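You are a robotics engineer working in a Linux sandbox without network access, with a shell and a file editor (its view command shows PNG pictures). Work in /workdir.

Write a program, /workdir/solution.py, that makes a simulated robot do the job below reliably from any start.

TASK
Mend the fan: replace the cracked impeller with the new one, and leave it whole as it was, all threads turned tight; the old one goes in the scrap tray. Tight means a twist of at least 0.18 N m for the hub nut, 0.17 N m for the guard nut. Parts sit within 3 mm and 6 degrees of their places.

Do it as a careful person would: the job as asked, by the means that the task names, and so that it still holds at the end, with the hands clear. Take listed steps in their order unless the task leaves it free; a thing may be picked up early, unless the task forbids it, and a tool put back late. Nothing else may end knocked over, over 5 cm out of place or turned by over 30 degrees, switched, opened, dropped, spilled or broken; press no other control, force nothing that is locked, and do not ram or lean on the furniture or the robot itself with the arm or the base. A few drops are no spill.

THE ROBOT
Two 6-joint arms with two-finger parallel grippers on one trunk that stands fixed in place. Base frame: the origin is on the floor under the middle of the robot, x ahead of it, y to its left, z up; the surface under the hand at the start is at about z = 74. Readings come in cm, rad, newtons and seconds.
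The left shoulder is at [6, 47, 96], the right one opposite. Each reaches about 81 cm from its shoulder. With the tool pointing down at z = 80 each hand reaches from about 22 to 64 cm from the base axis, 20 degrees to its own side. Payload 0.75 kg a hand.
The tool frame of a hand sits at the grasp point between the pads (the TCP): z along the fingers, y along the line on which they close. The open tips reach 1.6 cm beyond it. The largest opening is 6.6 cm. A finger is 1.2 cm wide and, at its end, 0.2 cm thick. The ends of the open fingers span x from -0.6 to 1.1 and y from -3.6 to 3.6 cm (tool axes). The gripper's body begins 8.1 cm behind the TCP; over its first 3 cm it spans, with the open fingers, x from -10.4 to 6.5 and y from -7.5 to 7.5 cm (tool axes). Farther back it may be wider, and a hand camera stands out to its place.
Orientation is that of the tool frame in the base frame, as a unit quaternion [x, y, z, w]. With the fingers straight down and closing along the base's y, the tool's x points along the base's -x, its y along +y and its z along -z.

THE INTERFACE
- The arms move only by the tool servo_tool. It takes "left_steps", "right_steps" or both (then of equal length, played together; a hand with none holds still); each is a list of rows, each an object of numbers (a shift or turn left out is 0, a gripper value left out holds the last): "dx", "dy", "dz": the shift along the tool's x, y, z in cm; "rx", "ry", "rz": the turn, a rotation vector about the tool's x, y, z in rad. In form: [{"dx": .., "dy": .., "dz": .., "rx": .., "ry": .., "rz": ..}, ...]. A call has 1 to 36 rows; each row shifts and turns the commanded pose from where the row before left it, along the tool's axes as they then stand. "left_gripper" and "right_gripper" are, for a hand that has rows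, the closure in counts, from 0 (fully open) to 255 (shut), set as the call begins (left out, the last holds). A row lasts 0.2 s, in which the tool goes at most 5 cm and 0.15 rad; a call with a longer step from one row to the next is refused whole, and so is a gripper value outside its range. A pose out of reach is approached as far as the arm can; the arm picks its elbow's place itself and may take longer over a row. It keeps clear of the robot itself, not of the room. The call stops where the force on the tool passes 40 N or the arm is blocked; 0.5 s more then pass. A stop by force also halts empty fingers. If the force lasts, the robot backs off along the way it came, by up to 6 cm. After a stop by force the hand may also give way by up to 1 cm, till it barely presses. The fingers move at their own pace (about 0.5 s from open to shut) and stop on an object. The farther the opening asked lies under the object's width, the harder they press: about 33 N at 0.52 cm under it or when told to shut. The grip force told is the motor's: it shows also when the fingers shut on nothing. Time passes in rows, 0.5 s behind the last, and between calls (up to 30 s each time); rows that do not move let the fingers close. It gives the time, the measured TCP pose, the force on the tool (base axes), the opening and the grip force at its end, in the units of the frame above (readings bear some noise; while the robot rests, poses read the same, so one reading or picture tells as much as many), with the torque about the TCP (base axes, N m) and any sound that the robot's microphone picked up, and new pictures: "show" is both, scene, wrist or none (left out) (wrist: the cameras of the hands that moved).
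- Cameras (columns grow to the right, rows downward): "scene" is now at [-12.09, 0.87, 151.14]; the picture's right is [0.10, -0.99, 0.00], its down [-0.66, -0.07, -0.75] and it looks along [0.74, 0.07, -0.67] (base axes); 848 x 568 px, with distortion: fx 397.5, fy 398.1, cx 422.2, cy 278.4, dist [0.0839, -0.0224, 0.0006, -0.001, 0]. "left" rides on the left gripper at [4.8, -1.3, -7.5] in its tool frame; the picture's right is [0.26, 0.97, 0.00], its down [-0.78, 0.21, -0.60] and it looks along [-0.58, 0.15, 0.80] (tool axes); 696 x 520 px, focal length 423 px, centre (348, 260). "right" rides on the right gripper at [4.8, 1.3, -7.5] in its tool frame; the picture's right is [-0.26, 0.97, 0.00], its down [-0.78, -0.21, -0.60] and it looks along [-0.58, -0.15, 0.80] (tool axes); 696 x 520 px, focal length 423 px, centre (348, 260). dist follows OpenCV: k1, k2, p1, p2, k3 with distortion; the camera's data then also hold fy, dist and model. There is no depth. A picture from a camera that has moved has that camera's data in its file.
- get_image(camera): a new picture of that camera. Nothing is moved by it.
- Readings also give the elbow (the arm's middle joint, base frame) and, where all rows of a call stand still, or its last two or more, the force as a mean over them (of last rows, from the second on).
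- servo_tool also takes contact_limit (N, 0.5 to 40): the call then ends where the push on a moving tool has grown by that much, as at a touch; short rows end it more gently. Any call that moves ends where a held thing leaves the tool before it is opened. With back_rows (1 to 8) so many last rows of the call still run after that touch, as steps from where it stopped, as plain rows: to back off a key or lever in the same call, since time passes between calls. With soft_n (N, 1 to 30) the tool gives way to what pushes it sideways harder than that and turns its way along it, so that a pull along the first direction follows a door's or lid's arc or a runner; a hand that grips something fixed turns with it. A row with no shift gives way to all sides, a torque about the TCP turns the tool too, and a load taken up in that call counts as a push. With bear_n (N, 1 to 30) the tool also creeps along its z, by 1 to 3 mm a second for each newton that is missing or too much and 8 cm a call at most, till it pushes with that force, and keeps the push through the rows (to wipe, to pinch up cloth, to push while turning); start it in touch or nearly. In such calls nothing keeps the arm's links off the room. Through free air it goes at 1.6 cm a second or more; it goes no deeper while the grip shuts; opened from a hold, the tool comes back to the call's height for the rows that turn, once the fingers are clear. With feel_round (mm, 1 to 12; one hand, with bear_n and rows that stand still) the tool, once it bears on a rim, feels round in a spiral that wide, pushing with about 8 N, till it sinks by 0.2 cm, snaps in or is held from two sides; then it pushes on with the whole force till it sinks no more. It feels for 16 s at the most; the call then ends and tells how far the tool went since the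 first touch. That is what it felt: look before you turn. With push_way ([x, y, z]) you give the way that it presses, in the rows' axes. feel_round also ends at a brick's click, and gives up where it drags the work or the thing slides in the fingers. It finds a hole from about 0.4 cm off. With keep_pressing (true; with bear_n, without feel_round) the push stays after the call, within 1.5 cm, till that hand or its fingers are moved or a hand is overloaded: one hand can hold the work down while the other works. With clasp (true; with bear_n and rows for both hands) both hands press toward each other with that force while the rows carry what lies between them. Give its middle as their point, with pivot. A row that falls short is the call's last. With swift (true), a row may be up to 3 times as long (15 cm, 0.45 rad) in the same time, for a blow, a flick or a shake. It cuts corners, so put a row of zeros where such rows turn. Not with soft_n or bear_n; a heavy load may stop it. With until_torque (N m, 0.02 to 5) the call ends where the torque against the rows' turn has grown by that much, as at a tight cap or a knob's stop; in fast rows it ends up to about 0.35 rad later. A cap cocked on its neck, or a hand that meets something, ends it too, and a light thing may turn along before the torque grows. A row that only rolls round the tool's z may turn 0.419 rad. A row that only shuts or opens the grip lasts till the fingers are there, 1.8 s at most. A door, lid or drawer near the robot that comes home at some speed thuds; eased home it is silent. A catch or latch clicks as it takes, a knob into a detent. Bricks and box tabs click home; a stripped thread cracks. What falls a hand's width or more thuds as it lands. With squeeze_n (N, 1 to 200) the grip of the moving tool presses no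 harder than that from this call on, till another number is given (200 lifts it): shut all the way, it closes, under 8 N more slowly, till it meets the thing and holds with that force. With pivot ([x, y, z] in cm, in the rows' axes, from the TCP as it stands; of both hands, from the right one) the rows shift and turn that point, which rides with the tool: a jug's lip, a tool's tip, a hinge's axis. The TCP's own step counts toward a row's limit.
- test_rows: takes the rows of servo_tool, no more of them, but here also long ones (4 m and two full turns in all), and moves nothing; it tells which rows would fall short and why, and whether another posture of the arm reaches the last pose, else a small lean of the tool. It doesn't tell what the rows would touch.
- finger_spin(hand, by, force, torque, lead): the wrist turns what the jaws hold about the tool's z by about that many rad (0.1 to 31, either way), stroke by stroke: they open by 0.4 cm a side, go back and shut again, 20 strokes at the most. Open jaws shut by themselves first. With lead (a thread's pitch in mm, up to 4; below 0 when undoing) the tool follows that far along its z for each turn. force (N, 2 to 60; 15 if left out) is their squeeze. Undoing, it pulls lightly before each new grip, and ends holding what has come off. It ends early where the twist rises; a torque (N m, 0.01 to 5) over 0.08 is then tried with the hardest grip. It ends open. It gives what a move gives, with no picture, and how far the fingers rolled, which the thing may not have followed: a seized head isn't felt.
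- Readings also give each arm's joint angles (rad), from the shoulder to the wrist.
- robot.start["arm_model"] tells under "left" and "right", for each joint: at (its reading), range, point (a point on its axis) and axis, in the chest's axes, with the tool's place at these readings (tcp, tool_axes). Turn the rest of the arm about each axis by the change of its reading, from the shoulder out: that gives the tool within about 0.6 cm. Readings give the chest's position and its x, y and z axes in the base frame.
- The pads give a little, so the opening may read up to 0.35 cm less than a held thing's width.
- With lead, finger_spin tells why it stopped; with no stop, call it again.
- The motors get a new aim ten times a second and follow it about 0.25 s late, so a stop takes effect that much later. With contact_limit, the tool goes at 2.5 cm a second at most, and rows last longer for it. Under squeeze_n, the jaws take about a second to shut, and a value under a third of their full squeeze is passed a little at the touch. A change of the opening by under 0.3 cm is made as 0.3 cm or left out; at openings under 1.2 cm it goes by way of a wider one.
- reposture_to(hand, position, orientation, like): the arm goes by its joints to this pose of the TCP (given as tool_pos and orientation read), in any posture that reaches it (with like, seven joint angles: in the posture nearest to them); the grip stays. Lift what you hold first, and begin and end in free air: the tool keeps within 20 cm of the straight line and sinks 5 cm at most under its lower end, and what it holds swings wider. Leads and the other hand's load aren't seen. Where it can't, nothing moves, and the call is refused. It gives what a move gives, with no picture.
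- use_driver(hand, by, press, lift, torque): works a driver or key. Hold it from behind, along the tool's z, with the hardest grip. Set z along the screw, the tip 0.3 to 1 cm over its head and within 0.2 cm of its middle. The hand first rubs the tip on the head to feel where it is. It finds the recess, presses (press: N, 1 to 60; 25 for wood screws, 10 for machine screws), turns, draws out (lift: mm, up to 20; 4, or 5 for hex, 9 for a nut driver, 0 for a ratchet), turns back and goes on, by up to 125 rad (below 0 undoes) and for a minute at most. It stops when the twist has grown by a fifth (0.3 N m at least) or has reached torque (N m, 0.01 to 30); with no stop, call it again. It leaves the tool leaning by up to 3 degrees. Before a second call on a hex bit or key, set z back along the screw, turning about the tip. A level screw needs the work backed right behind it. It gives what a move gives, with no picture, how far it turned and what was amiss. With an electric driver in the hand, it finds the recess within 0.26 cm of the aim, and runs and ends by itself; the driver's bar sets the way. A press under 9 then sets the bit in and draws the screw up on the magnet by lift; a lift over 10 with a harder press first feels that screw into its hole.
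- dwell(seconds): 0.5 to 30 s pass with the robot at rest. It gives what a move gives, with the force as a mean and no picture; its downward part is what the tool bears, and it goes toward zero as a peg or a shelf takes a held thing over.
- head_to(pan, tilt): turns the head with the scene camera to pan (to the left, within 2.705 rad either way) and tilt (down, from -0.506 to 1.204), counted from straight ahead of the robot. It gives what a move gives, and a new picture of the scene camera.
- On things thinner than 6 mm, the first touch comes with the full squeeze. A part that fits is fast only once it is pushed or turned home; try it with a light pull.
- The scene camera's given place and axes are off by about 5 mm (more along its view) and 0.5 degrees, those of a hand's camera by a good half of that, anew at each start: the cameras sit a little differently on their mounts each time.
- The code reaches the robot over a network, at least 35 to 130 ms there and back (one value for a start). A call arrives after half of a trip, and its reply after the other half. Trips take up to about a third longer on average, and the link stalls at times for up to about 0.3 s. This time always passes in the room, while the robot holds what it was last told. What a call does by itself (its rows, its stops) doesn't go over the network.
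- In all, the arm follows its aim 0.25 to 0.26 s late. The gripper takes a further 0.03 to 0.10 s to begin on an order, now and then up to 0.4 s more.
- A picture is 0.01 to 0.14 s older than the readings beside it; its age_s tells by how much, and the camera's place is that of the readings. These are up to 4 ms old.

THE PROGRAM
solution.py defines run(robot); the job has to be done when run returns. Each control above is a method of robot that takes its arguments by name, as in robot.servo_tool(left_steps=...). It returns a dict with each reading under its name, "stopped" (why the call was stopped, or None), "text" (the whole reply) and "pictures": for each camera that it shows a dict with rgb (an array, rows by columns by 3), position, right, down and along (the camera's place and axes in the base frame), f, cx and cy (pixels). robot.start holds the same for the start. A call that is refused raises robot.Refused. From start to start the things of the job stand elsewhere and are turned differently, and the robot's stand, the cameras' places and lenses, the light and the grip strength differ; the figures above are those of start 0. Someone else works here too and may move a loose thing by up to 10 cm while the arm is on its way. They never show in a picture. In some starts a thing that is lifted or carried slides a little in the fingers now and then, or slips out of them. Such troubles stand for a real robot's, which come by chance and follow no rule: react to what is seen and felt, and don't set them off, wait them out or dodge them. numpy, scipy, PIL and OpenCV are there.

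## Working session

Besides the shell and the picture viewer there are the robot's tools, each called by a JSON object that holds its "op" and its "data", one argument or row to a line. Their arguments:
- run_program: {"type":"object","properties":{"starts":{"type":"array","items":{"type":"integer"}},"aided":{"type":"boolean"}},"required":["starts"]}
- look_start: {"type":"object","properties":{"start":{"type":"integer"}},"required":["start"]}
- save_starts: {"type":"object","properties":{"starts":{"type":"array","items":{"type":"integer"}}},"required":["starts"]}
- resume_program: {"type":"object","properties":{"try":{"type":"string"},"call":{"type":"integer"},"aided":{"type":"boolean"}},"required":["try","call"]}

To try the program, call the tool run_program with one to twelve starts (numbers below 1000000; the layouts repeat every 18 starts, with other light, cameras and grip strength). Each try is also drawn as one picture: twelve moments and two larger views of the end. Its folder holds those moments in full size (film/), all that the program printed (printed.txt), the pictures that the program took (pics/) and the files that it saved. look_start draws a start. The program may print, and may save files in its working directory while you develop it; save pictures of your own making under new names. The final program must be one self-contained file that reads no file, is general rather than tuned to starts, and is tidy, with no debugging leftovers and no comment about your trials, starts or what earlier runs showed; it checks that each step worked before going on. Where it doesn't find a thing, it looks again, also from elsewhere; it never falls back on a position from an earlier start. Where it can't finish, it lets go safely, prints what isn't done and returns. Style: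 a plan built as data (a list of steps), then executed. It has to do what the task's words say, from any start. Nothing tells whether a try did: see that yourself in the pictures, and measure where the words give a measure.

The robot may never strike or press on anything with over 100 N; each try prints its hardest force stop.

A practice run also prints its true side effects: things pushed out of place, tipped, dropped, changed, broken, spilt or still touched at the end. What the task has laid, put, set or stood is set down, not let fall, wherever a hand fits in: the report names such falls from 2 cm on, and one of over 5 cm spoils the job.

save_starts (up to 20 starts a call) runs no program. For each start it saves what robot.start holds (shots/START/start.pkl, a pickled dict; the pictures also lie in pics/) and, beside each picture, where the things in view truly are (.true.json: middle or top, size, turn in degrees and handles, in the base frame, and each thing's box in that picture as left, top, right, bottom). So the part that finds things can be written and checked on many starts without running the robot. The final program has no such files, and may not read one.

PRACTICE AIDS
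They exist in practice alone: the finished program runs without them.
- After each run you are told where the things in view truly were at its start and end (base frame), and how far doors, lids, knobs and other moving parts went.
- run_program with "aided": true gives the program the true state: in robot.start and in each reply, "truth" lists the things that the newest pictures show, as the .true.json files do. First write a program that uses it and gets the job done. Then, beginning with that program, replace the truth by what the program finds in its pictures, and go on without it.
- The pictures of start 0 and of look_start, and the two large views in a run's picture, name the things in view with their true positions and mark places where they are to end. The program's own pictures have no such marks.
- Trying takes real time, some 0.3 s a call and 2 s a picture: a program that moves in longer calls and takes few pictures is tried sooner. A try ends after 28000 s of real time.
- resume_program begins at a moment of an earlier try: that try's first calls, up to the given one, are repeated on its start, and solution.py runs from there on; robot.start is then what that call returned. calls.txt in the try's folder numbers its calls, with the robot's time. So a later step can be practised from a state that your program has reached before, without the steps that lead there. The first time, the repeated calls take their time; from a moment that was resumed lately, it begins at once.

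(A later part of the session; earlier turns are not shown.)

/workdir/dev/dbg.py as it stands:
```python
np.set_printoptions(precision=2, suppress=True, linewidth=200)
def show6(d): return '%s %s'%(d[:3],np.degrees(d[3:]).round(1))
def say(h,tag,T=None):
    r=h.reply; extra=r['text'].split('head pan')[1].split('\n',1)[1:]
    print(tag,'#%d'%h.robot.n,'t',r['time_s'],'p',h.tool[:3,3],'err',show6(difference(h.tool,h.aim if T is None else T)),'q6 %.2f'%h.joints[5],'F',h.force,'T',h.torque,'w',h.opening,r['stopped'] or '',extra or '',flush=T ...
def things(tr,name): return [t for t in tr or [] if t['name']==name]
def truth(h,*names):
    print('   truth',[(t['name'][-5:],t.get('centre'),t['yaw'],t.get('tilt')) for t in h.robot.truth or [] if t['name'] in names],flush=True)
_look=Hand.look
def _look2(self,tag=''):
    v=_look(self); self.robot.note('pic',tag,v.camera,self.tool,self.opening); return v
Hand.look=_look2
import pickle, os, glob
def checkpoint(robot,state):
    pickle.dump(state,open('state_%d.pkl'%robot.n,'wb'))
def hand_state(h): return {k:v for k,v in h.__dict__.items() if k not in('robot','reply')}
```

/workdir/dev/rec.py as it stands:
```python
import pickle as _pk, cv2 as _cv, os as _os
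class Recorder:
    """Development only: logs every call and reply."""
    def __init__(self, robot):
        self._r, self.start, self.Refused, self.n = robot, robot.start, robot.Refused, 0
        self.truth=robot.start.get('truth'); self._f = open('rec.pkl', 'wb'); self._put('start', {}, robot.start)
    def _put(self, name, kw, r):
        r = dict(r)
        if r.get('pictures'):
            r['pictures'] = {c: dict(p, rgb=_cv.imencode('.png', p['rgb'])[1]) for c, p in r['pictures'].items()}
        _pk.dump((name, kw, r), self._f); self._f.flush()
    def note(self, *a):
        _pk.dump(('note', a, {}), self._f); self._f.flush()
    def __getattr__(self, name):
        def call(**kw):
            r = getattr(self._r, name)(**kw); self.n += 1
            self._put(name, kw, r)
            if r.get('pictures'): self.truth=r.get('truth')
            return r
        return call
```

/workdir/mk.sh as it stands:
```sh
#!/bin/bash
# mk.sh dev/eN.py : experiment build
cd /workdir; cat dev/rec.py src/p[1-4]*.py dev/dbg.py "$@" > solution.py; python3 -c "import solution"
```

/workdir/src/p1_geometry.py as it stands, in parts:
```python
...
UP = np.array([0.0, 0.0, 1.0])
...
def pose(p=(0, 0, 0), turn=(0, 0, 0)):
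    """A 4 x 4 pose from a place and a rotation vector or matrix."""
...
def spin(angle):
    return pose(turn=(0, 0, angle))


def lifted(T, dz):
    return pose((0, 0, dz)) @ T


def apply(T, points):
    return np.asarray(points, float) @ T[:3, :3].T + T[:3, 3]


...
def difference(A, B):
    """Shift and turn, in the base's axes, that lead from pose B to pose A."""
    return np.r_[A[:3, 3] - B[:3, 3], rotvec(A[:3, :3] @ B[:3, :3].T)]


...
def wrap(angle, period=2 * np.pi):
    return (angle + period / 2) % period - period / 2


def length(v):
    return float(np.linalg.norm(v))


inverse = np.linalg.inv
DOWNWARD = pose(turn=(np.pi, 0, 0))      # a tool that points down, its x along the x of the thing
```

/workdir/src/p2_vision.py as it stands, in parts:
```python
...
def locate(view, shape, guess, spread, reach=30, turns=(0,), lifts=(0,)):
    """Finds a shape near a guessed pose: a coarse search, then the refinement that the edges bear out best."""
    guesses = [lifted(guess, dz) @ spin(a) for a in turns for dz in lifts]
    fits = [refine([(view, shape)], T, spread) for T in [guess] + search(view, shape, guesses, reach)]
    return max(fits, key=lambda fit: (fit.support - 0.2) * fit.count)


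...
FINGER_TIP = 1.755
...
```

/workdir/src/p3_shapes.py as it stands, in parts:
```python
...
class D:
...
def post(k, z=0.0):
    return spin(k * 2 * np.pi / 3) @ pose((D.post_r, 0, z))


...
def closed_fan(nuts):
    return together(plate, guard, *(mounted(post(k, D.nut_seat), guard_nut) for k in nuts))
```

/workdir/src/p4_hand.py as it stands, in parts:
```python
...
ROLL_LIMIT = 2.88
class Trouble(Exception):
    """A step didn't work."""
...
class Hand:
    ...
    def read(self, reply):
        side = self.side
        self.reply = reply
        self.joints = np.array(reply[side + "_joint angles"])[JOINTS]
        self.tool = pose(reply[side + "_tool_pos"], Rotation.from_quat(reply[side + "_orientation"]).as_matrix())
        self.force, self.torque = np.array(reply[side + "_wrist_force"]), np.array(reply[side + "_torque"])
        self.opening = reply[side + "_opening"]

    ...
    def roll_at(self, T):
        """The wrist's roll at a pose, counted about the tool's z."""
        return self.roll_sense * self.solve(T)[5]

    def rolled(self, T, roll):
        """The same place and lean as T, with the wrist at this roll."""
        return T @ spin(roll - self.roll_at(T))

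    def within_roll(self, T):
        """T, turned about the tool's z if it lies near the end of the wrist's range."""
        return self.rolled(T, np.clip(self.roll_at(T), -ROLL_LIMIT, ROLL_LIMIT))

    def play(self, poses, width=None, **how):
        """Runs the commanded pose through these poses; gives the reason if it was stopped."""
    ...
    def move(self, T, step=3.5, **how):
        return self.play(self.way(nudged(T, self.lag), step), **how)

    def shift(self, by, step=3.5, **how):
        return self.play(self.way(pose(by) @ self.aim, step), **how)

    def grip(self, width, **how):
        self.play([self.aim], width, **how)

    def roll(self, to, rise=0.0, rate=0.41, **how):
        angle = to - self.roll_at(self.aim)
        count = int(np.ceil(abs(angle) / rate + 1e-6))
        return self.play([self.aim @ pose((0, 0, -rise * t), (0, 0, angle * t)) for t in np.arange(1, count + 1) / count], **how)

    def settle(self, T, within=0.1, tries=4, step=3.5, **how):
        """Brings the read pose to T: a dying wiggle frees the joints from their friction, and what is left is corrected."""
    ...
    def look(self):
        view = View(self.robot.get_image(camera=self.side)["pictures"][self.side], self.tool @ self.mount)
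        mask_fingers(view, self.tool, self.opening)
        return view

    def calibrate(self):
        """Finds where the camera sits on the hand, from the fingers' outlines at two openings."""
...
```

View /workdir/v/a.png

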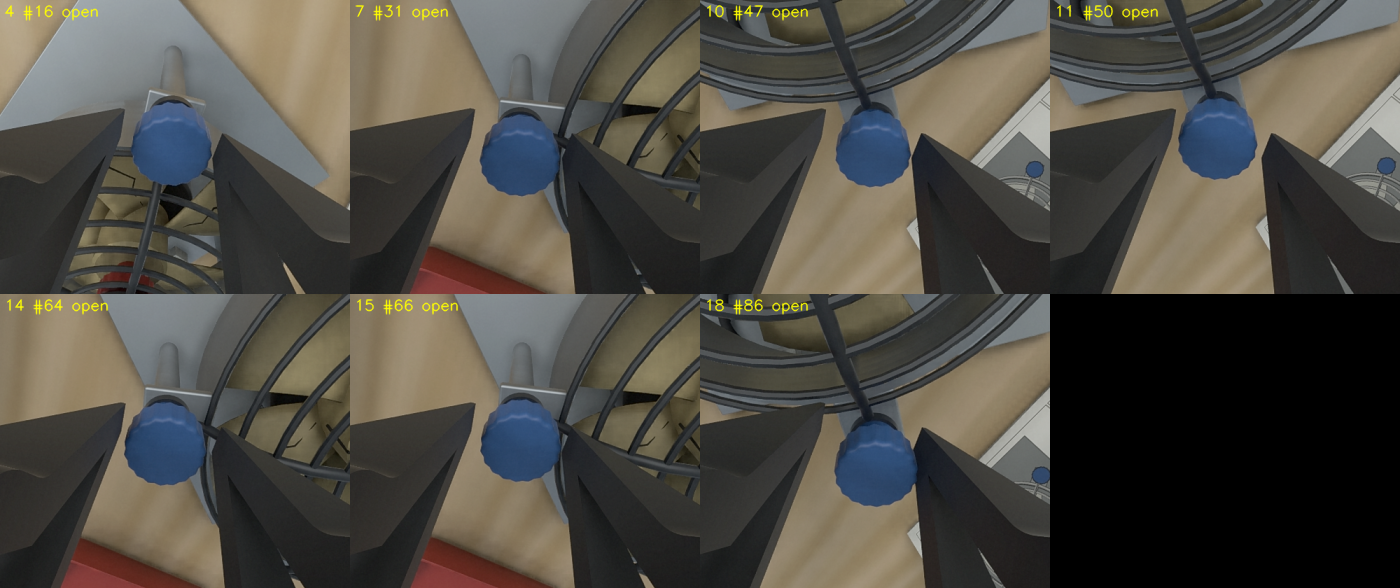

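```bash
cd /workdir; cat > dev/e14.py <<'E'
FANSP=(1,1,1,.06,.06,.1)
NUTSP=(.4,.4,.3,.001,.001,.001)
def run(robot):
    robot=Recorder(robot)
    L,R=Hand(robot,'left'),Hand(robot,'right')
    fr=things(robot.start['truth'],'fan frame')[0];fan=pose(np.r_[fr['centre'][:2],74],(0,0,np.radians(fr['yaw']+90)))
    R.move(pose((30,-40,105))@spin(np.pi)@DOWNWARD)
    L.move(L.rolled(pose((38,45,98))@DOWNWARD,0))
    f=L.calibrate()
    L.move(L.rolled(pose(fan[:3,3]+[0,0,28])@DOWNWARD,0),width=3.2)
    on=[0,1,2]
    f=locate(L.look('top'),closed_fan(on),fan,FANSP,60,(-.08,0,.08),(-1,0,1));fan=f.pose
    def angles():
        t=robot.truth;fr=things(t,'fan frame')[0];return [wrap(n['yaw']-fr['yaw'],360) for n in things(t,'guard nut')+things(t,'fan guard')]
    rise=[0,0,0]
    def centre(nut,z,roll,tol=0.15,look_first=False):
        for i in range(4):
            def goal(): return L.rolled(nut@pose((0,0,z+FINGER_TIP))@DOWNWARD,roll)
            if i or not look_first: L.settle(goal(),tol,tries=2)
            f=locate(L.look('open'),guard_nut,nut,NUTSP,18)
            if f.support<0.5: raise Trouble('lost')
            nut=f.pose;e=difference(L.tool,goal())
            if length(e[:2])<tol and abs(e[2])<1.5*tol: break
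        return nut
    def approach(k,roll,cal=False):
        nonlocal fan
        def at(z): return L.within_roll(fan@post(k,z+FINGER_TIP)@DOWNWARD)
        L.move(at(15),width=3.2)
        L.settle(at(14),0.3,2)
        f=locate(L.look('nut'),closed_fan(on),fan,FANSP,24);fan=f.pose
        nut=fan@post(k,D.nut_seat+rise[k])
        nut=centre(nut,2.7,L.roll_at(L.aim),0.2)
        if cal:
            for r in (-2.36,-0.79,0.79,2.36):
                L.roll(r);f=locate(L.look('cal'),guard_nut,nut,NUTSP,18);print('cal',r,apply(inverse(L.tool),f.pose[:3,3]),f.support)
        L.roll(roll)
        nut=centre(nut,2.7,roll,0.2,True)
        return centre(nut,1.45,roll)
    for k in (1,0,2):
        nut=approach(k,ROLL_LIMIT,k==1);n=0
        for t in range(6):
            a0=angles();L.grip(0);st=L.roll(-ROLL_LIMIT,rise=0.09,rate=0.2 if n==0 else 0.41,until_torque=0.3)
            tz=L.torque[2];r=L.roll_at(L.tool)
            if st:
                L.roll(max(r-1.0,-ROLL_LIMIT),rate=0.1);tz2=L.torque[2]
                if abs(tz2)<0.2: L.roll(-ROLL_LIMIT);st=None
            L.look('after');print('UNDO',k,t,a0,'->',angles(),'roll %.2f'%r,tz,bool(st),flush=True)
            L.grip(3.2)
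            if not st: n+=1;rise[k]+=0.09;nut=lifted(nut,0.09)
            if n==2 or t==5: break
            L.roll(ROLL_LIMIT);nut=centre(nut,1.45,ROLL_LIMIT,0.2,True)
        L.shift((0,0,3))
        if n<2: return
    for k in (2,0,1):
        nut=approach(k,-ROLL_LIMIT)
        L.grip(0);L.roll(ROLL_LIMIT,rise=-0.09,until_torque=0.2);L.grip(3.2);L.roll(-ROLL_LIMIT)
        nut=centre(lifted(nut,-.09),1.45,-ROLL_LIMIT,0.2,True)
        a=angles()[k]%360
        L.grip(0);L.roll(-ROLL_LIMIT+np.radians(a-130),rise=-0.05,until_torque=0.2);L.grip(3.2);L.roll(-ROLL_LIMIT)
        nut=centre(lifted(nut,-.05),1.45,-ROLL_LIMIT,0.2,True)
        a=angles()[k];L.grip(0);o=[];r0=L.roll_at(L.tool)
        for i in range(40):
            L.play([L.aim@spin(0.07)]);o.append('%d:%.2f'%(a-np.degrees(L.roll_at(L.tool)-r0),L.torque[2]))
        L.look('after');print('TIGHT',k,' '.join(o),angles(),flush=True)
        L.grip(3.2);L.shift((0,0,3));rise[k]=0
E
./mk.sh dev/e14.py
```

```text
(no output)
```

{"op": "run_program", "data": {
  "starts": [1,10,3],
  "aided": true
}}

```text
start 1: the program ran to its end; ended at 422 s after 332 calls; force stops 0; side effects: none; picture: runs/018_start1/film.png
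truly, at the start (base frame, cm): fan frame middle [41.7, 22.0, 79.7], turned -71.0 degrees; new impeller middle [52.4, 58.6, 76.0], turned 141.0 degrees; fan guard middle [42.7, 22.3, 86.3], turned -71.0 degrees; hub nut middle [41.7, 22.0, 85.0], turned -71.0 degrees; guard nut middle [51.1, 25.1, 85.7], turned -71.0 degrees; guard nut middle [34.3, 28.5, 85.7], turned -71.0 degrees; guard nut middle [39.7, 12.3, 85.7], turned -71.0 degrees; cracked impeller middle [41.7, 22.0, 81.8], turned -71.0 degrees; fan scrap top [37.0, -15.7, 74.4], turned -89.0 degrees; scrap tray middle [37.0, -15.7, 75.7], turned -89.0 degrees; leaflet middle [73.5, 12.2, 87.3], turned -105.0 degrees
truly, at the end (base frame, cm): fan frame middle [41.6, 22.0, 79.7], turned -72.0 degrees; new impeller middle [52.4, 58.6, 76.0], turned 141.0 degrees; fan guard middle [42.6, 22.4, 86.3], turned -72.0 degrees; hub nut middle [41.6, 22.0, 85.0], turned -72.0 degrees; guard nut middle [51.0, 25.1, 85.7], turned -24.0 degrees; guard nut middle [34.2, 28.7, 85.7], turned -49.0 degrees; guard nut middle [39.5, 12.4, 85.7], turned -94.0 degrees; cracked impeller middle [41.6, 22.0, 81.8], turned -72.0 degrees; fan scrap top [37.0, -15.7, 74.4], turned -89.0 degrees; scrap tray middle [37.0, -15.7, 75.7], turned -89.0 degrees; leaflet middle [73.5, 12.2, 87.3], turned -105.0 degrees
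cal -2.36 [-0.01  0.1   4.44] 0.9999820887903563
cal -0.79 [ 0.   -0.01  4.49] 0.9444444444313271
cal 0.79 [-0.03 -0.09  4.42] 0.9714775846929197
cal 2.36 [-0.18 -0.04  4.46] 0.8888888888765432
UNDO 1 0 [0.0, 0.0, 0.0, 0.0] -> [0.0, -32.0, 0.0, 0.0] roll 2.38 0.16 False
UNDO 1 1 [0.0, -31.0, 0.0, 0.0] -> [0.0, -62.0, 0.0, 0.0] roll -2.86 -0.06 False
UNDO 0 0 [0.0, -62.0, 0.0, 0.0] -> [-88.0, -62.0, 0.0, 0.0] roll 2.76 0.44 False
UNDO 0 1 [-88.0, -62.0, 0.0, 0.0] -> [-119.0, -62.0, 0.0, 0.0] roll -2.84 -0.1 False
UNDO 2 0 [-119.0, -62.0, 0.0, 0.0] -> [-119.0, -62.0, 12.0, 0.0] roll 2.56 0.14 True
UNDO 2 1 [-119.0, -62.0, 12.0, 0.0] -> [-119.0, -63.0, 12.0, 0.0] roll 2.20 0.16 True
UNDO 2 2 [-119.0, -63.0, 11.0, 0.0] -> [-119.0, -63.0, 13.0, 0.0] roll 2.79 0.12 True
UNDO 2 3 [-119.0, -63.0, 13.0, 0.0] -> [-120.0, -63.0, 13.0, 0.0] roll 1.19 0.17 True
UNDO 2 4 [-120.0, -63.0, 5.0, 0.0] -> [-120.0, -63.0, -41.0, 0.0] roll 2.57 0.12 False
UNDO 2 5 [-120.0, -63.0, -41.0, 0.0] -> [-120.0, -63.0, -71.0, 0.0] roll -2.86 -0.04 False
TIGHT 2 127:0.05 123:0.05 119:0.06 115:0.08 111:0.07 107:0.09 103:0.05 99:0.05 95:0.03 91:0.07 87:0.10 83:0.05 79:0.05 75:0.04 71:0.04 67:0.08 63:0.06 59:0.00 55:0.05 51:0.04 47:0.02 43:0.09 39:0.08 35:0.09 31:0.08 27:0.05 23:0.07 19:0.08 15:0.11 11:0.11 7:0.10 3:0.15 0:0.16 -4:0.25 -8:0.29 -11:0.37 -15:0.38 -19:0.45 -23:0.54 -28:0.39 [-120.0, -63.0, -22.0, 0.0]
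TIGHT 0 127:0.06 123:0.08 120:0.04 115:0.05 111:0.04 107:0.06 103:0.07 99:0.09 95:0.03 92:0.07 88:0.24 84:0.09 79:0.09 75:0.02 71:0.07 67:0.09 63:0.03 60:0.09 55:0.04 51:0.08 48:0.26 44:0.41 40:0.54 36:0.51 32:0.29 28:0.42 24:0.47 20:0.47 16:0.51 11:0.36 8:0.41 4:0.53 0:0.55 -3:0.33 -8:0.36 -11:0.42 -15:0.60 -19:0.51 -24:0.24 -27:0.38 [44.0, -63.0, -22.0, 0.0]
TIGHT 1 129:0.09 124:0.07 121:0.09 116:0.02 113:0.07 108:0.04 104:0.05 101:0.08 96:-0.01 92:0.05 89:0.05 84:0.05 81:0.03 76:0.04 73:0.10 68:0.04 65:0.09 60:0.06 57:0.08 52:0.05 49:0.07 44:0.03 41:0.08 37:0.10 32:0.14 30:0.53 25:0.31 21:0.38 17:0.48 14:0.55 9:0.53 5:0.39 1:0.41 -1:0.54 -6:0.47 -10:0.46 -14:0.36 -18:0.40 -22:0.27 -27:0.06 [48.0, 23.0, -22.0, 0.0]

start 10: the program crashed; ended at 178 s after 115 calls; force stops 0; side effects: fan nut2 is still touched; fan guard is still touched; picture: runs/018_start10/film.png
truly, at the start (base frame, cm): fan frame middle [44.7, 23.4, 79.7], turned -74.0 degrees; new impeller middle [67.6, 50.6, 76.0], turned -39.0 degrees; fan guard middle [45.7, 23.7, 86.3], turned -74.0 degrees; hub nut middle [44.7, 23.4, 85.0], turned -74.0 degrees; guard nut middle [54.2, 26.1, 85.7], turned -74.0 degrees; guard nut middle [37.6, 30.3, 85.7], turned -74.0 degrees; guard nut middle [42.3, 13.8, 85.7], turned -74.0 degrees; cracked impeller middle [44.7, 23.4, 81.8], turned -74.0 degrees; fan scrap top [43.4, -19.7, 74.4], turned -112.0 degrees; scrap tray middle [43.4, -19.7, 75.7], turned -112.0 degrees
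truly, at the end (base frame, cm): fan frame middle [48.2, 20.2, 79.7], turned -99.0 degrees; new impeller middle [67.6, 50.6, 76.0], turned -39.0 degrees; fan guard middle [49.3, 20.0, 86.3], turned -100.0 degrees; hub nut middle [48.2, 20.2, 85.0], turned -99.0 degrees; guard nut middle [44.7, 29.5, 85.9], turned -132.0 degrees; guard nut middle [41.9, 12.5, 85.7], turned -89.0 degrees; cracked impeller middle [48.2, 20.2, 81.8], turned -99.0 degrees; fan scrap top [43.4, -19.7, 74.4], turned -112.0 degrees; scrap tray middle [43.4, -19.7, 75.7], turned -112.0 degrees; leaflet middle [82.4, 5.2, 87.3], turned -82.0 degrees
cal -2.36 [-0.11 -0.03  4.35] 0.9166666666539351
cal -0.79 [-0.17 -0.03  4.35] 0.9901135497485504
cal 0.79 [-0.08 -0.01  4.28] 0.9999999999861111
cal 2.36 [-0.16  0.    4.33] 0.9337430629335628
UNDO 1 0 [0.0, 0.0, 0.0, 0.0] -> [0.0, 29.0, 0.0, 0.0] roll 2.35 0.13 True
UNDO 1 1 [0.0, 29.0, 0.0, 0.0] -> [0.0, -2.0, 0.0, 0.0] roll -2.86 -0.08 False
UNDO 1 2 [0.0, -2.0, 0.0, 0.0] -> [0.0, -33.0, 0.0, 0.0] roll -2.85 -0.04 False
UNDO 0 0 [0.0, -33.0, 0.0, 0.0] -> [-87.0, -33.0, 0.0, 0.0] roll 2.49 0.41 False
UNDO 0 1 [-87.0, -33.0, 0.0, 0.0] -> [-119.0, -33.0, 0.0, 0.0] roll -2.84 -0.06 False
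UNDO 2 0 [-118.0, -33.0, 0.0, 0.0] -> [-118.0, -33.0, 12.0, 0.0] roll 2.62 0.14 True
UNDO 2 1 [-118.0, -33.0, 11.0, 0.0] -> [-118.0, -33.0, 12.0, 0.0] roll 2.66 0.14 True
UNDO 2 2 [-118.0, -33.0, 12.0, 0.0] -> [-118.0, -33.0, 13.0, 0.0] roll 2.28 0.13 True
UNDO 2 3 [-118.0, -33.0, 13.0, 0.0] -> [-119.0, -33.0, 5.0, 0.0] roll 0.37 0.03 False
Traceback (most recent call last):
  File "solution.py", line 570, in run
    L.roll(ROLL_LIMIT);nut=centre(nut,1.45,ROLL_LIMIT,0.2,True)
                           ~~~~~~^^^^^^^^^^^^^^^^^^^^^^^^^^^^^^
  File "solution.py", line 540, in centre
    if f.support<0.5: raise Trouble('lost')
                      ^^^^^^^^^^^^^^^^^^^^^
<run_path>.Trouble: lost

start 3: the program ran to its end; ended at 261 s after 158 calls; force stops 0; side effects: none; picture: runs/018_start3/film.png
truly, at the start (base frame, cm): fan frame middle [40.3, 10.6, 79.7], turned -91.0 degrees; new impeller middle [42.1, 39.6, 76.0], turned -129.0 degrees; fan guard middle [41.4, 10.6, 86.3], turned -91.0 degrees; hub nut middle [40.3, 10.6, 85.0], turned -91.0 degrees; guard nut middle [50.2, 10.5, 85.7], turned -91.0 degrees; guard nut middle [35.5, 19.3, 85.7], turned -91.0 degrees; guard nut middle [35.2, 2.1, 85.7], turned -91.0 degrees; cracked impeller middle [40.3, 10.6, 81.8], turned -91.0 degrees; fan scrap top [38.5, -18.6, 74.4], turned -73.0 degrees; scrap tray middle [38.5, -18.6, 75.7], turned -73.0 degrees; leaflet middle [68.0, 14.0, 87.3], turned -94.0 degrees
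truly, at the end (base frame, cm): fan frame middle [40.3, 10.7, 79.7], turned -91.0 degrees; new impeller middle [42.1, 39.6, 76.0], turned -129.0 degrees; fan guard middle [41.3, 10.7, 86.3], turned -91.0 degrees; hub nut middle [40.3, 10.7, 85.0], turned -91.0 degrees; guard nut middle [35.4, 19.3, 85.9], turned -161.0 degrees; guard nut middle [35.2, 2.2, 85.8], turned 125.0 degrees; cracked impeller middle [40.3, 10.7, 81.8], turned -91.0 degrees; fan scrap top [38.5, -18.6, 74.4], turned -73.0 degrees; scrap tray middle [38.5, -18.6, 75.7], turned -73.0 degrees; leaflet middle [68.0, 14.0, 87.3], turned -94.0 degrees
cal -2.36 [-0.25 -0.    4.53] 0.9165192676787768
cal -0.79 [-0.07  0.16  4.54] 0.9802831411225543
cal 0.79 [ 0.12 -0.01  4.48] 0.9999999999861111
cal 2.36 [-0.09 -0.18  4.51] 0.8888888888765432
UNDO 1 0 [0.0, 0.0, 0.0, 0.0] -> [0.0, -38.0, 0.0, 0.0] roll 2.34 0.08 False
UNDO 1 1 [0.0, -38.0, 0.0, 0.0] -> [0.0, -69.0, 0.0, 0.0] roll -2.86 -0.05 False
UNDO 0 0 [0.0, -69.0, 0.0, 0.0] -> [2.0, -69.0, 0.0, 0.0] roll 2.80 0.32 True
UNDO 0 1 [2.0, -69.0, 0.0, 0.0] -> [-31.0, -69.0, 0.0, 0.0] roll -2.85 -0.06 False
UNDO 0 2 [-31.0, -69.0, 0.0, 0.0] -> [-63.0, -69.0, 0.0, 0.0] roll -2.84 -0.02 False
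UNDO 2 0 [-63.0, -69.0, 0.0, 0.0] -> [-63.0, -69.0, 10.0, 0.0] roll 2.67 0.16 True
UNDO 2 1 [-63.0, -69.0, 9.0, 0.0] -> [-63.0, -69.0, 11.0, 0.0] roll 2.66 0.13 True
UNDO 2 2 [-63.0, -69.0, 11.0, 0.0] -> [-63.0, -69.0, 11.0, 0.0] roll 2.31 0.14 True
UNDO 2 3 [-63.0, -69.0, 11.0, 0.0] -> [-63.0, -69.0, 12.0, 0.0] roll 1.31 0.15 True
UNDO 2 4 [-63.0, -69.0, 13.0, 0.0] -> [-63.0, -69.0, 13.0, 0.0] roll 2.78 0.16 True
UNDO 2 5 [-63.0, -69.0, 13.0, 0.0] -> [-64.0, -70.0, -144.0, 0.0] roll -2.86 -0.04 False
```

```bash
cd /workdir
cat > dev/e15.py <<'E'
FANSP=(1,1,1,.06,.06,.1)
NUTSP=(.4,.4,.3,.001,.001,.001)
def run(robot):
    robot=Recorder(robot)
    L,R=Hand(robot,'left'),Hand(robot,'right')
    fr=things(robot.start['truth'],'fan frame')[0];fan=pose(np.r_[fr['centre'][:2],74],(0,0,np.radians(fr['yaw']+90)))
    R.move(pose((30,-40,105))@spin(np.pi)@DOWNWARD)
    L.move(L.rolled(pose((38,45,98))@DOWNWARD,0))
    f=L.calibrate()
    L.move(L.rolled(pose(fan[:3,3]+[0,0,28])@DOWNWARD,0),width=3.2)
    on=[0,1,2]
    f=locate(L.look('top'),closed_fan(on),fan,FANSP,60,(-.08,0,.08),(-1,0,1));fan=f.pose
    ang=[0,0,0]
    def angles():
        t=robot.truth;fr=things(t,'fan frame')[0];N=things(t,'guard nut')
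        return [wrap(n['yaw']-fr['yaw'],360) for n in N]
    rise=[0,0,0]
    def centre(nut,z,roll,tol=0.15,look_first=False):
        for i in range(4):
            def goal(): return L.rolled(nut@pose((0,0,z+FINGER_TIP))@DOWNWARD,roll)@pose((-0.08,0,0))@pose((0.16,0,0))
            if i or not look_first: L.settle(goal(),tol,tries=2)
            f=locate(L.look('open'),guard_nut,nut,NUTSP,18)
            if f.support<0.5: raise Trouble('lost')
            nut=f.pose;e=difference(L.tool,goal())
            if length(e[:2])<tol and abs(e[2])<1.5*tol: break
        return nut
    def approach(k,roll):
        nonlocal fan
        def at(z): return L.within_roll(fan@post(k,z+FINGER_TIP)@DOWNWARD)
        L.move(at(16),width=3.2)
        L.settle(at(14),0.3,2)
        f=locate(L.look('nut'),closed_fan(on),fan,FANSP,24);fan=f.pose
        nut=fan@post(k,D.nut_seat+rise[k])
        L.roll(roll)
        nut=centre(nut,2.7,roll,0.2)
        return centre(nut,1.5,roll)
    def shove(k):
        nonlocal fan
        def at(z): return L.rolled(fan@pose((0,0,z+FINGER_TIP))@DOWNWARD,0)
        L.move(at(17),width=5.2);L.settle(at(15.5),0.3,2)
        f=locate(L.look('knob'),closed_fan(on),fan,FANSP,24);fan=f.pose
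        L.settle(at(13.5),0.15,2);L.grip(0);A=L.aim;p0=L.tool[:3,3]
        way=-(fan@post(k))[:3,0];o=[]
        for i in range(12):
            L.shift(0.25*way);d=(L.tool[:3,3]-p0)@way;o.append('%.2f:%.1f'%(d,L.force@way))
            if abs(L.force@way)>11 or d>0.6: break
        print('shove',k,' '.join(o))
        L.play(L.way(A));L.grip(5.2);L.shift((0,0,3))
    def creep(sense,count,limit):
        a=angles();a=a[k] if len(a)==3 else np.nan;L.grip(0);o=[];r0=L.roll_at(L.tool);high=0
        for i in range(count):
            L.play([L.aim@spin(sense*0.08)]);o.append('%.0f:%.2f'%(a-np.degrees(L.roll_at(L.tool)-r0),L.torque[2]))
            high=high+1 if abs(L.torque[2])>limit else 0
            if high==2: break
        L.look('after');print('TURN',k,' '.join(o),angles(),flush=True)
        return high<2
    for k in (1,0,2):
        if k!=1: shove(k)
        nut=approach(k,ROLL_LIMIT)
        ok=creep(-1,14,0.4)
        if ok: L.roll(ROLL_LIMIT-np.radians(150),0.04);rise[k]=0.04
        L.grip(3.2);L.shift((0,0,3))
        if not ok: return
    for k in (0,1,2):
        shove(k)
        nut=approach(k,-1.5)
        creep(1,40,0.27)
        L.grip(3.2);L.shift((0,0,3));rise[k]=0
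E
./mk.sh dev/e15.py
```

```text
(no output)
```

{"op": "run_program", "data": {
  "starts": [1,10,3],
  "aided": true
}}

```text
start 1: the program ran to its end; ended at 163 s after 125 calls; force stops 0; side effects: none; picture: runs/019_start1/film.png
truly, at the start (base frame, cm): fan frame middle [41.7, 22.0, 79.7], turned -71.0 degrees; new impeller middle [52.4, 58.6, 76.0], turned 141.0 degrees; fan guard middle [42.7, 22.3, 86.3], turned -71.0 degrees; hub nut middle [41.7, 22.0, 85.0], turned -71.0 degrees; guard nut middle [51.1, 25.1, 85.7], turned -71.0 degrees; guard nut middle [34.3, 28.5, 85.7], turned -71.0 degrees; guard nut middle [39.7, 12.3, 85.7], turned -71.0 degrees; cracked impeller middle [41.7, 22.0, 81.8], turned -71.0 degrees; fan scrap top [37.0, -15.7, 74.4], turned -89.0 degrees; scrap tray middle [37.0, -15.7, 75.7], turned -89.0 degrees; leaflet middle [73.5, 12.2, 87.3], turned -105.0 degrees
truly, at the end (base frame, cm): fan frame middle [41.6, 22.0, 79.7], turned -72.0 degrees; new impeller middle [52.4, 58.6, 76.0], turned 141.0 degrees; fan guard middle [42.6, 22.4, 86.3], turned -71.0 degrees; hub nut middle [41.6, 22.0, 85.0], turned -72.0 degrees; guard nut middle [51.0, 25.1, 85.7], turned 72.0 degrees; guard nut middle [34.2, 28.6, 85.7], turned 77.0 degrees; guard nut middle [39.6, 12.3, 85.7], turned -59.0 degrees; cracked impeller middle [41.6, 22.0, 81.8], turned -72.0 degrees; fan scrap top [37.0, -15.7, 74.4], turned -89.0 degrees; scrap tray middle [37.0, -15.7, 75.7], turned -89.0 degrees; leaflet middle [73.5, 12.2, 87.3], turned -105.0 degrees
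TURN 1 4:-0.15 8:-0.11 13:-0.08 18:-0.07 22:-0.08 26:-0.31 30:-0.40 36:-0.08 40:-0.05 45:-0.08 49:-0.10 55:-0.05 59:-0.08 64:-0.05 [0.0, 63.0, 0.0]
shove 0 0.00:-1.8 0.01:-2.6 0.02:-4.7 0.03:-6.5 0.05:-8.2 0.06:-9.9 0.08:-11.5
TURN 0 3:-0.38 8:-0.44 13:-0.12 18:-0.10 22:-0.07 27:-0.09 32:-0.05 36:-0.09 41:-0.06 45:-0.06 49:-0.24 54:-0.08 59:-0.07 63:-0.06 [56.0, 148.0, 0.0]
shove 2 0.00:-0.8 0.00:-2.6 0.01:-2.8 0.02:-5.1 0.03:-5.9 0.04:-7.5 0.05:-7.5 0.04:-9.5 0.06:-10.1 0.07:-11.4
TURN 2 6:-0.08 10:-0.23 14:-0.35 18:-0.43 23:-0.55 [144.0, 149.0, 13.0]

start 10: the program ran to its end; ended at 151 s after 119 calls; force stops 0; side effects: none; picture: runs/019_start10/film.png
truly, at the start (base frame, cm): fan frame middle [44.7, 23.4, 79.7], turned -74.0 degrees; new impeller middle [67.6, 50.6, 76.0], turned -39.0 degrees; fan guard middle [45.7, 23.7, 86.3], turned -74.0 degrees; hub nut middle [44.7, 23.4, 85.0], turned -74.0 degrees; guard nut middle [54.2, 26.1, 85.7], turned -74.0 degrees; guard nut middle [37.6, 30.3, 85.7], turned -74.0 degrees; guard nut middle [42.3, 13.8, 85.7], turned -74.0 degrees; cracked impeller middle [44.7, 23.4, 81.8], turned -74.0 degrees; fan scrap top [43.4, -19.7, 74.4], turned -112.0 degrees; scrap tray middle [43.4, -19.7, 75.7], turned -112.0 degrees
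truly, at the end (base frame, cm): fan frame middle [44.7, 23.4, 79.7], turned -74.0 degrees; new impeller middle [67.6, 50.6, 76.0], turned -39.0 degrees; fan guard middle [45.7, 23.7, 86.3], turned -74.0 degrees; hub nut middle [44.7, 23.4, 85.0], turned -74.0 degrees; guard nut middle [54.2, 26.1, 85.7], turned 73.0 degrees; guard nut middle [37.6, 30.3, 85.7], turned 69.0 degrees; guard nut middle [42.3, 13.8, 85.7], turned -62.0 degrees; cracked impeller middle [44.7, 23.4, 81.8], turned -74.0 degrees; fan scrap top [43.4, -19.7, 74.4], turned -112.0 degrees; scrap tray middle [43.4, -19.7, 75.7], turned -112.0 degrees; leaflet middle [82.4, 5.2, 87.3], turned -82.0 degrees
TURN 1 4:-0.15 9:-0.12 13:-0.09 18:0.00 22:-0.08 27:-0.31 31:-0.39 35:-0.49 40:-0.10 45:-0.05 50:-0.03 55:-0.08 59:-0.06 64:-0.07 [0.0, 57.0, 0.0]
shove 0 0.00:-2.4 0.01:-4.5 0.02:-5.4 0.03:-6.8 0.04:-9.2 0.05:-11.6
TURN 0 4:-0.55 9:-0.13 13:-0.11 18:-0.09 22:-0.08 27:-0.07 32:-0.07 36:-0.06 41:-0.07 45:-0.23 49:-0.18 55:-0.09 59:-0.11 64:-0.05 [61.0, 143.0, 0.0]
shove 2 -0.00:-0.9 -0.00:-2.4 0.01:-3.2 0.01:-3.4 0.02:-4.5 0.02:-5.1 0.02:-6.9 0.02:-7.7 0.02:-8.5 0.03:-9.8 0.04:-10.9 0.04:-11.2
TURN 2 4:-0.10 8:-0.27 12:-0.45 17:-0.50 [147.0, 143.0, 12.0]

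start 3: the program ran to its end; ended at 96 s after 70 calls; force stops 0; side effects: none; picture: runs/019_start3/film.png
truly, at the start (base frame, cm): fan frame middle [40.3, 10.6, 79.7], turned -91.0 degrees; new impeller middle [42.1, 39.6, 76.0], turned -129.0 degrees; fan guard middle [41.4, 10.6, 86.3], turned -91.0 degrees; hub nut middle [40.3, 10.6, 85.0], turned -91.0 degrees; guard nut middle [50.2, 10.5, 85.7], turned -91.0 degrees; guard nut middle [35.5, 19.3, 85.7], turned -91.0 degrees; guard nut middle [35.2, 2.1, 85.7], turned -91.0 degrees; cracked impeller middle [40.3, 10.6, 81.8], turned -91.0 degrees; fan scrap top [38.5, -18.6, 74.4], turned -73.0 degrees; scrap tray middle [38.5, -18.6, 75.7], turned -73.0 degrees; leaflet middle [68.0, 14.0, 87.3], turned -94.0 degrees
truly, at the end (base frame, cm): fan frame middle [40.2, 10.7, 79.7], turned -91.0 degrees; new impeller middle [42.1, 39.6, 76.0], turned -129.0 degrees; fan guard middle [41.2, 10.7, 86.3], turned -91.0 degrees; hub nut middle [40.2, 10.7, 85.0], turned -91.0 degrees; guard nut middle [50.1, 10.6, 85.7], turned -90.0 degrees; guard nut middle [35.3, 19.4, 85.7], turned 49.0 degrees; guard nut middle [35.1, 2.2, 85.7], turned -91.0 degrees; cracked impeller middle [40.2, 10.7, 81.8], turned -91.0 degrees; fan scrap top [38.5, -18.6, 74.4], turned -73.0 degrees; leaflet middle [68.0, 14.0, 87.3], turned -94.0 degrees; scrap tray middle [38.5, -18.6, 75.7], turned -73.0 degrees
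TURN 1 4:-0.16 9:-0.11 13:-0.11 18:-0.07 23:-0.07 27:-0.25 31:-0.37 36:-0.48 41:-0.29 45:-0.11 50:-0.05 55:-0.04 59:-0.06 64:-0.12 [0.0, 54.0, 0.0]
shove 0 0.01:-4.9 0.02:-5.7 0.02:-8.1 0.04:-8.8 0.05:-11.0 0.07:-13.0
TURN 0 3:-0.43 8:-0.53 [1.0, 140.0, 0.0]
```

```bash
cd /workdir
python3 - <<'E'
s=open('/workdir/dev/e15.py').read()
i=s.index("    def shove(k):")
s=s[:i]+'''    variant=int(os.getcwd().split('start')[-1])//18
    def shove(k):
        nonlocal fan
        def at(z): return L.rolled(fan@pose((0,0,z+FINGER_TIP))@DOWNWARD,0)
        L.move(at(17),width=5.2);L.settle(at(15.5),0.3,2)
        f=locate(L.look('knob'),closed_fan(on),fan,FANSP,24);fan=f.pose
        L.settle(at(13.5),0.15,2);L.grip(0);A=L.aim;p0=L.tool[:3,3]
        way=-(fan@post(k))[:3,0];o=[]
        for i in range(16):
            B=pose(0.5*way)@L.aim;L.play([B@spin(0.05),B@spin(-0.05),B]);d=(L.tool[:3,3]-p0)@way;o.append('%.2f:%.1f'%(d,L.force@way))
            if abs(L.force@way)>28 or d>0.6: break
        print('shove',k,' '.join(o))
        L.play(L.way(pose(L.tool[:3,3]-p0)@A));L.grip(5.2);L.shift((0,0,3))
        fan=pose(np.r_[(L.tool[:3,3]-p0)[:2],0])@fan
    def creep(sense,count,limit,grip=True):
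        a=angles();a=a[k] if len(a)==3 else np.nan
        if grip: L.grip(0)
        o=[];r0=L.roll_at(L.tool);high=0
        for i in range(count):
            L.play([L.aim@spin(sense*0.08)]);o.append('%.0f:%.2f'%(a-np.degrees(L.roll_at(L.tool)-r0),L.torque[2]))
            high=high+1 if abs(L.torque[2])>limit else 0
            if high==2: break
        L.look('after');print('TURN',k,' '.join(o),angles(),flush=True)
        return high<2
    def backoff():
        for i in range(12):
            L.play([L.aim@spin(0.03)])
            if L.torque[2]>0.06: break
        L.play([L.aim@spin(0.09)]);L.look('back');print('back',i,L.torque[2],angles());L.play([L.aim@spin(-0.01)])
    for k in (1,0,2):
        for t in range(3):
            r=ROLL_LIMIT
            if variant: r=max(wrap(L.roll_at(fan@post(k,14)@DOWNWARD)+a) for a in (np.pi/2,-np.pi/2));r=min(r+0.2,ROLL_LIMIT)
            nut=approach(k,r)
            ok=creep(-1,12,0.33)
            if not ok and variant:
                for name,way in (('out',(fan@post(k))[:3,0]*3.5),('up',UP*3.0),('in',-(fan@post(k))[:3,0]*3.5)):
                    backoff();p0=L.tool[:3,3];L.shift(way,0.5);print(name,L.force,L.tool[:3,3]-p0)
                    ok=creep(-1,8,0.4,False);L.shift(L.tool[:3,3]-p0-way,0.5)
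                    if ok: break
                if not ok: L.grip(3.2);L.shift((0,0,3));return
            if ok: L.roll(max(-ROLL_LIMIT,L.roll_at(L.aim)-np.radians(90)),0.04);rise[k]=0.04
            else: backoff()
            L.grip(3.2);L.shift((0,0,3))
            if ok: break
            shove(k)
        if not ok: return
'''
open('/workdir/dev/e16.py','w').write(s)
E
./mk.sh dev/e16.py
```

```text
(no output)
```

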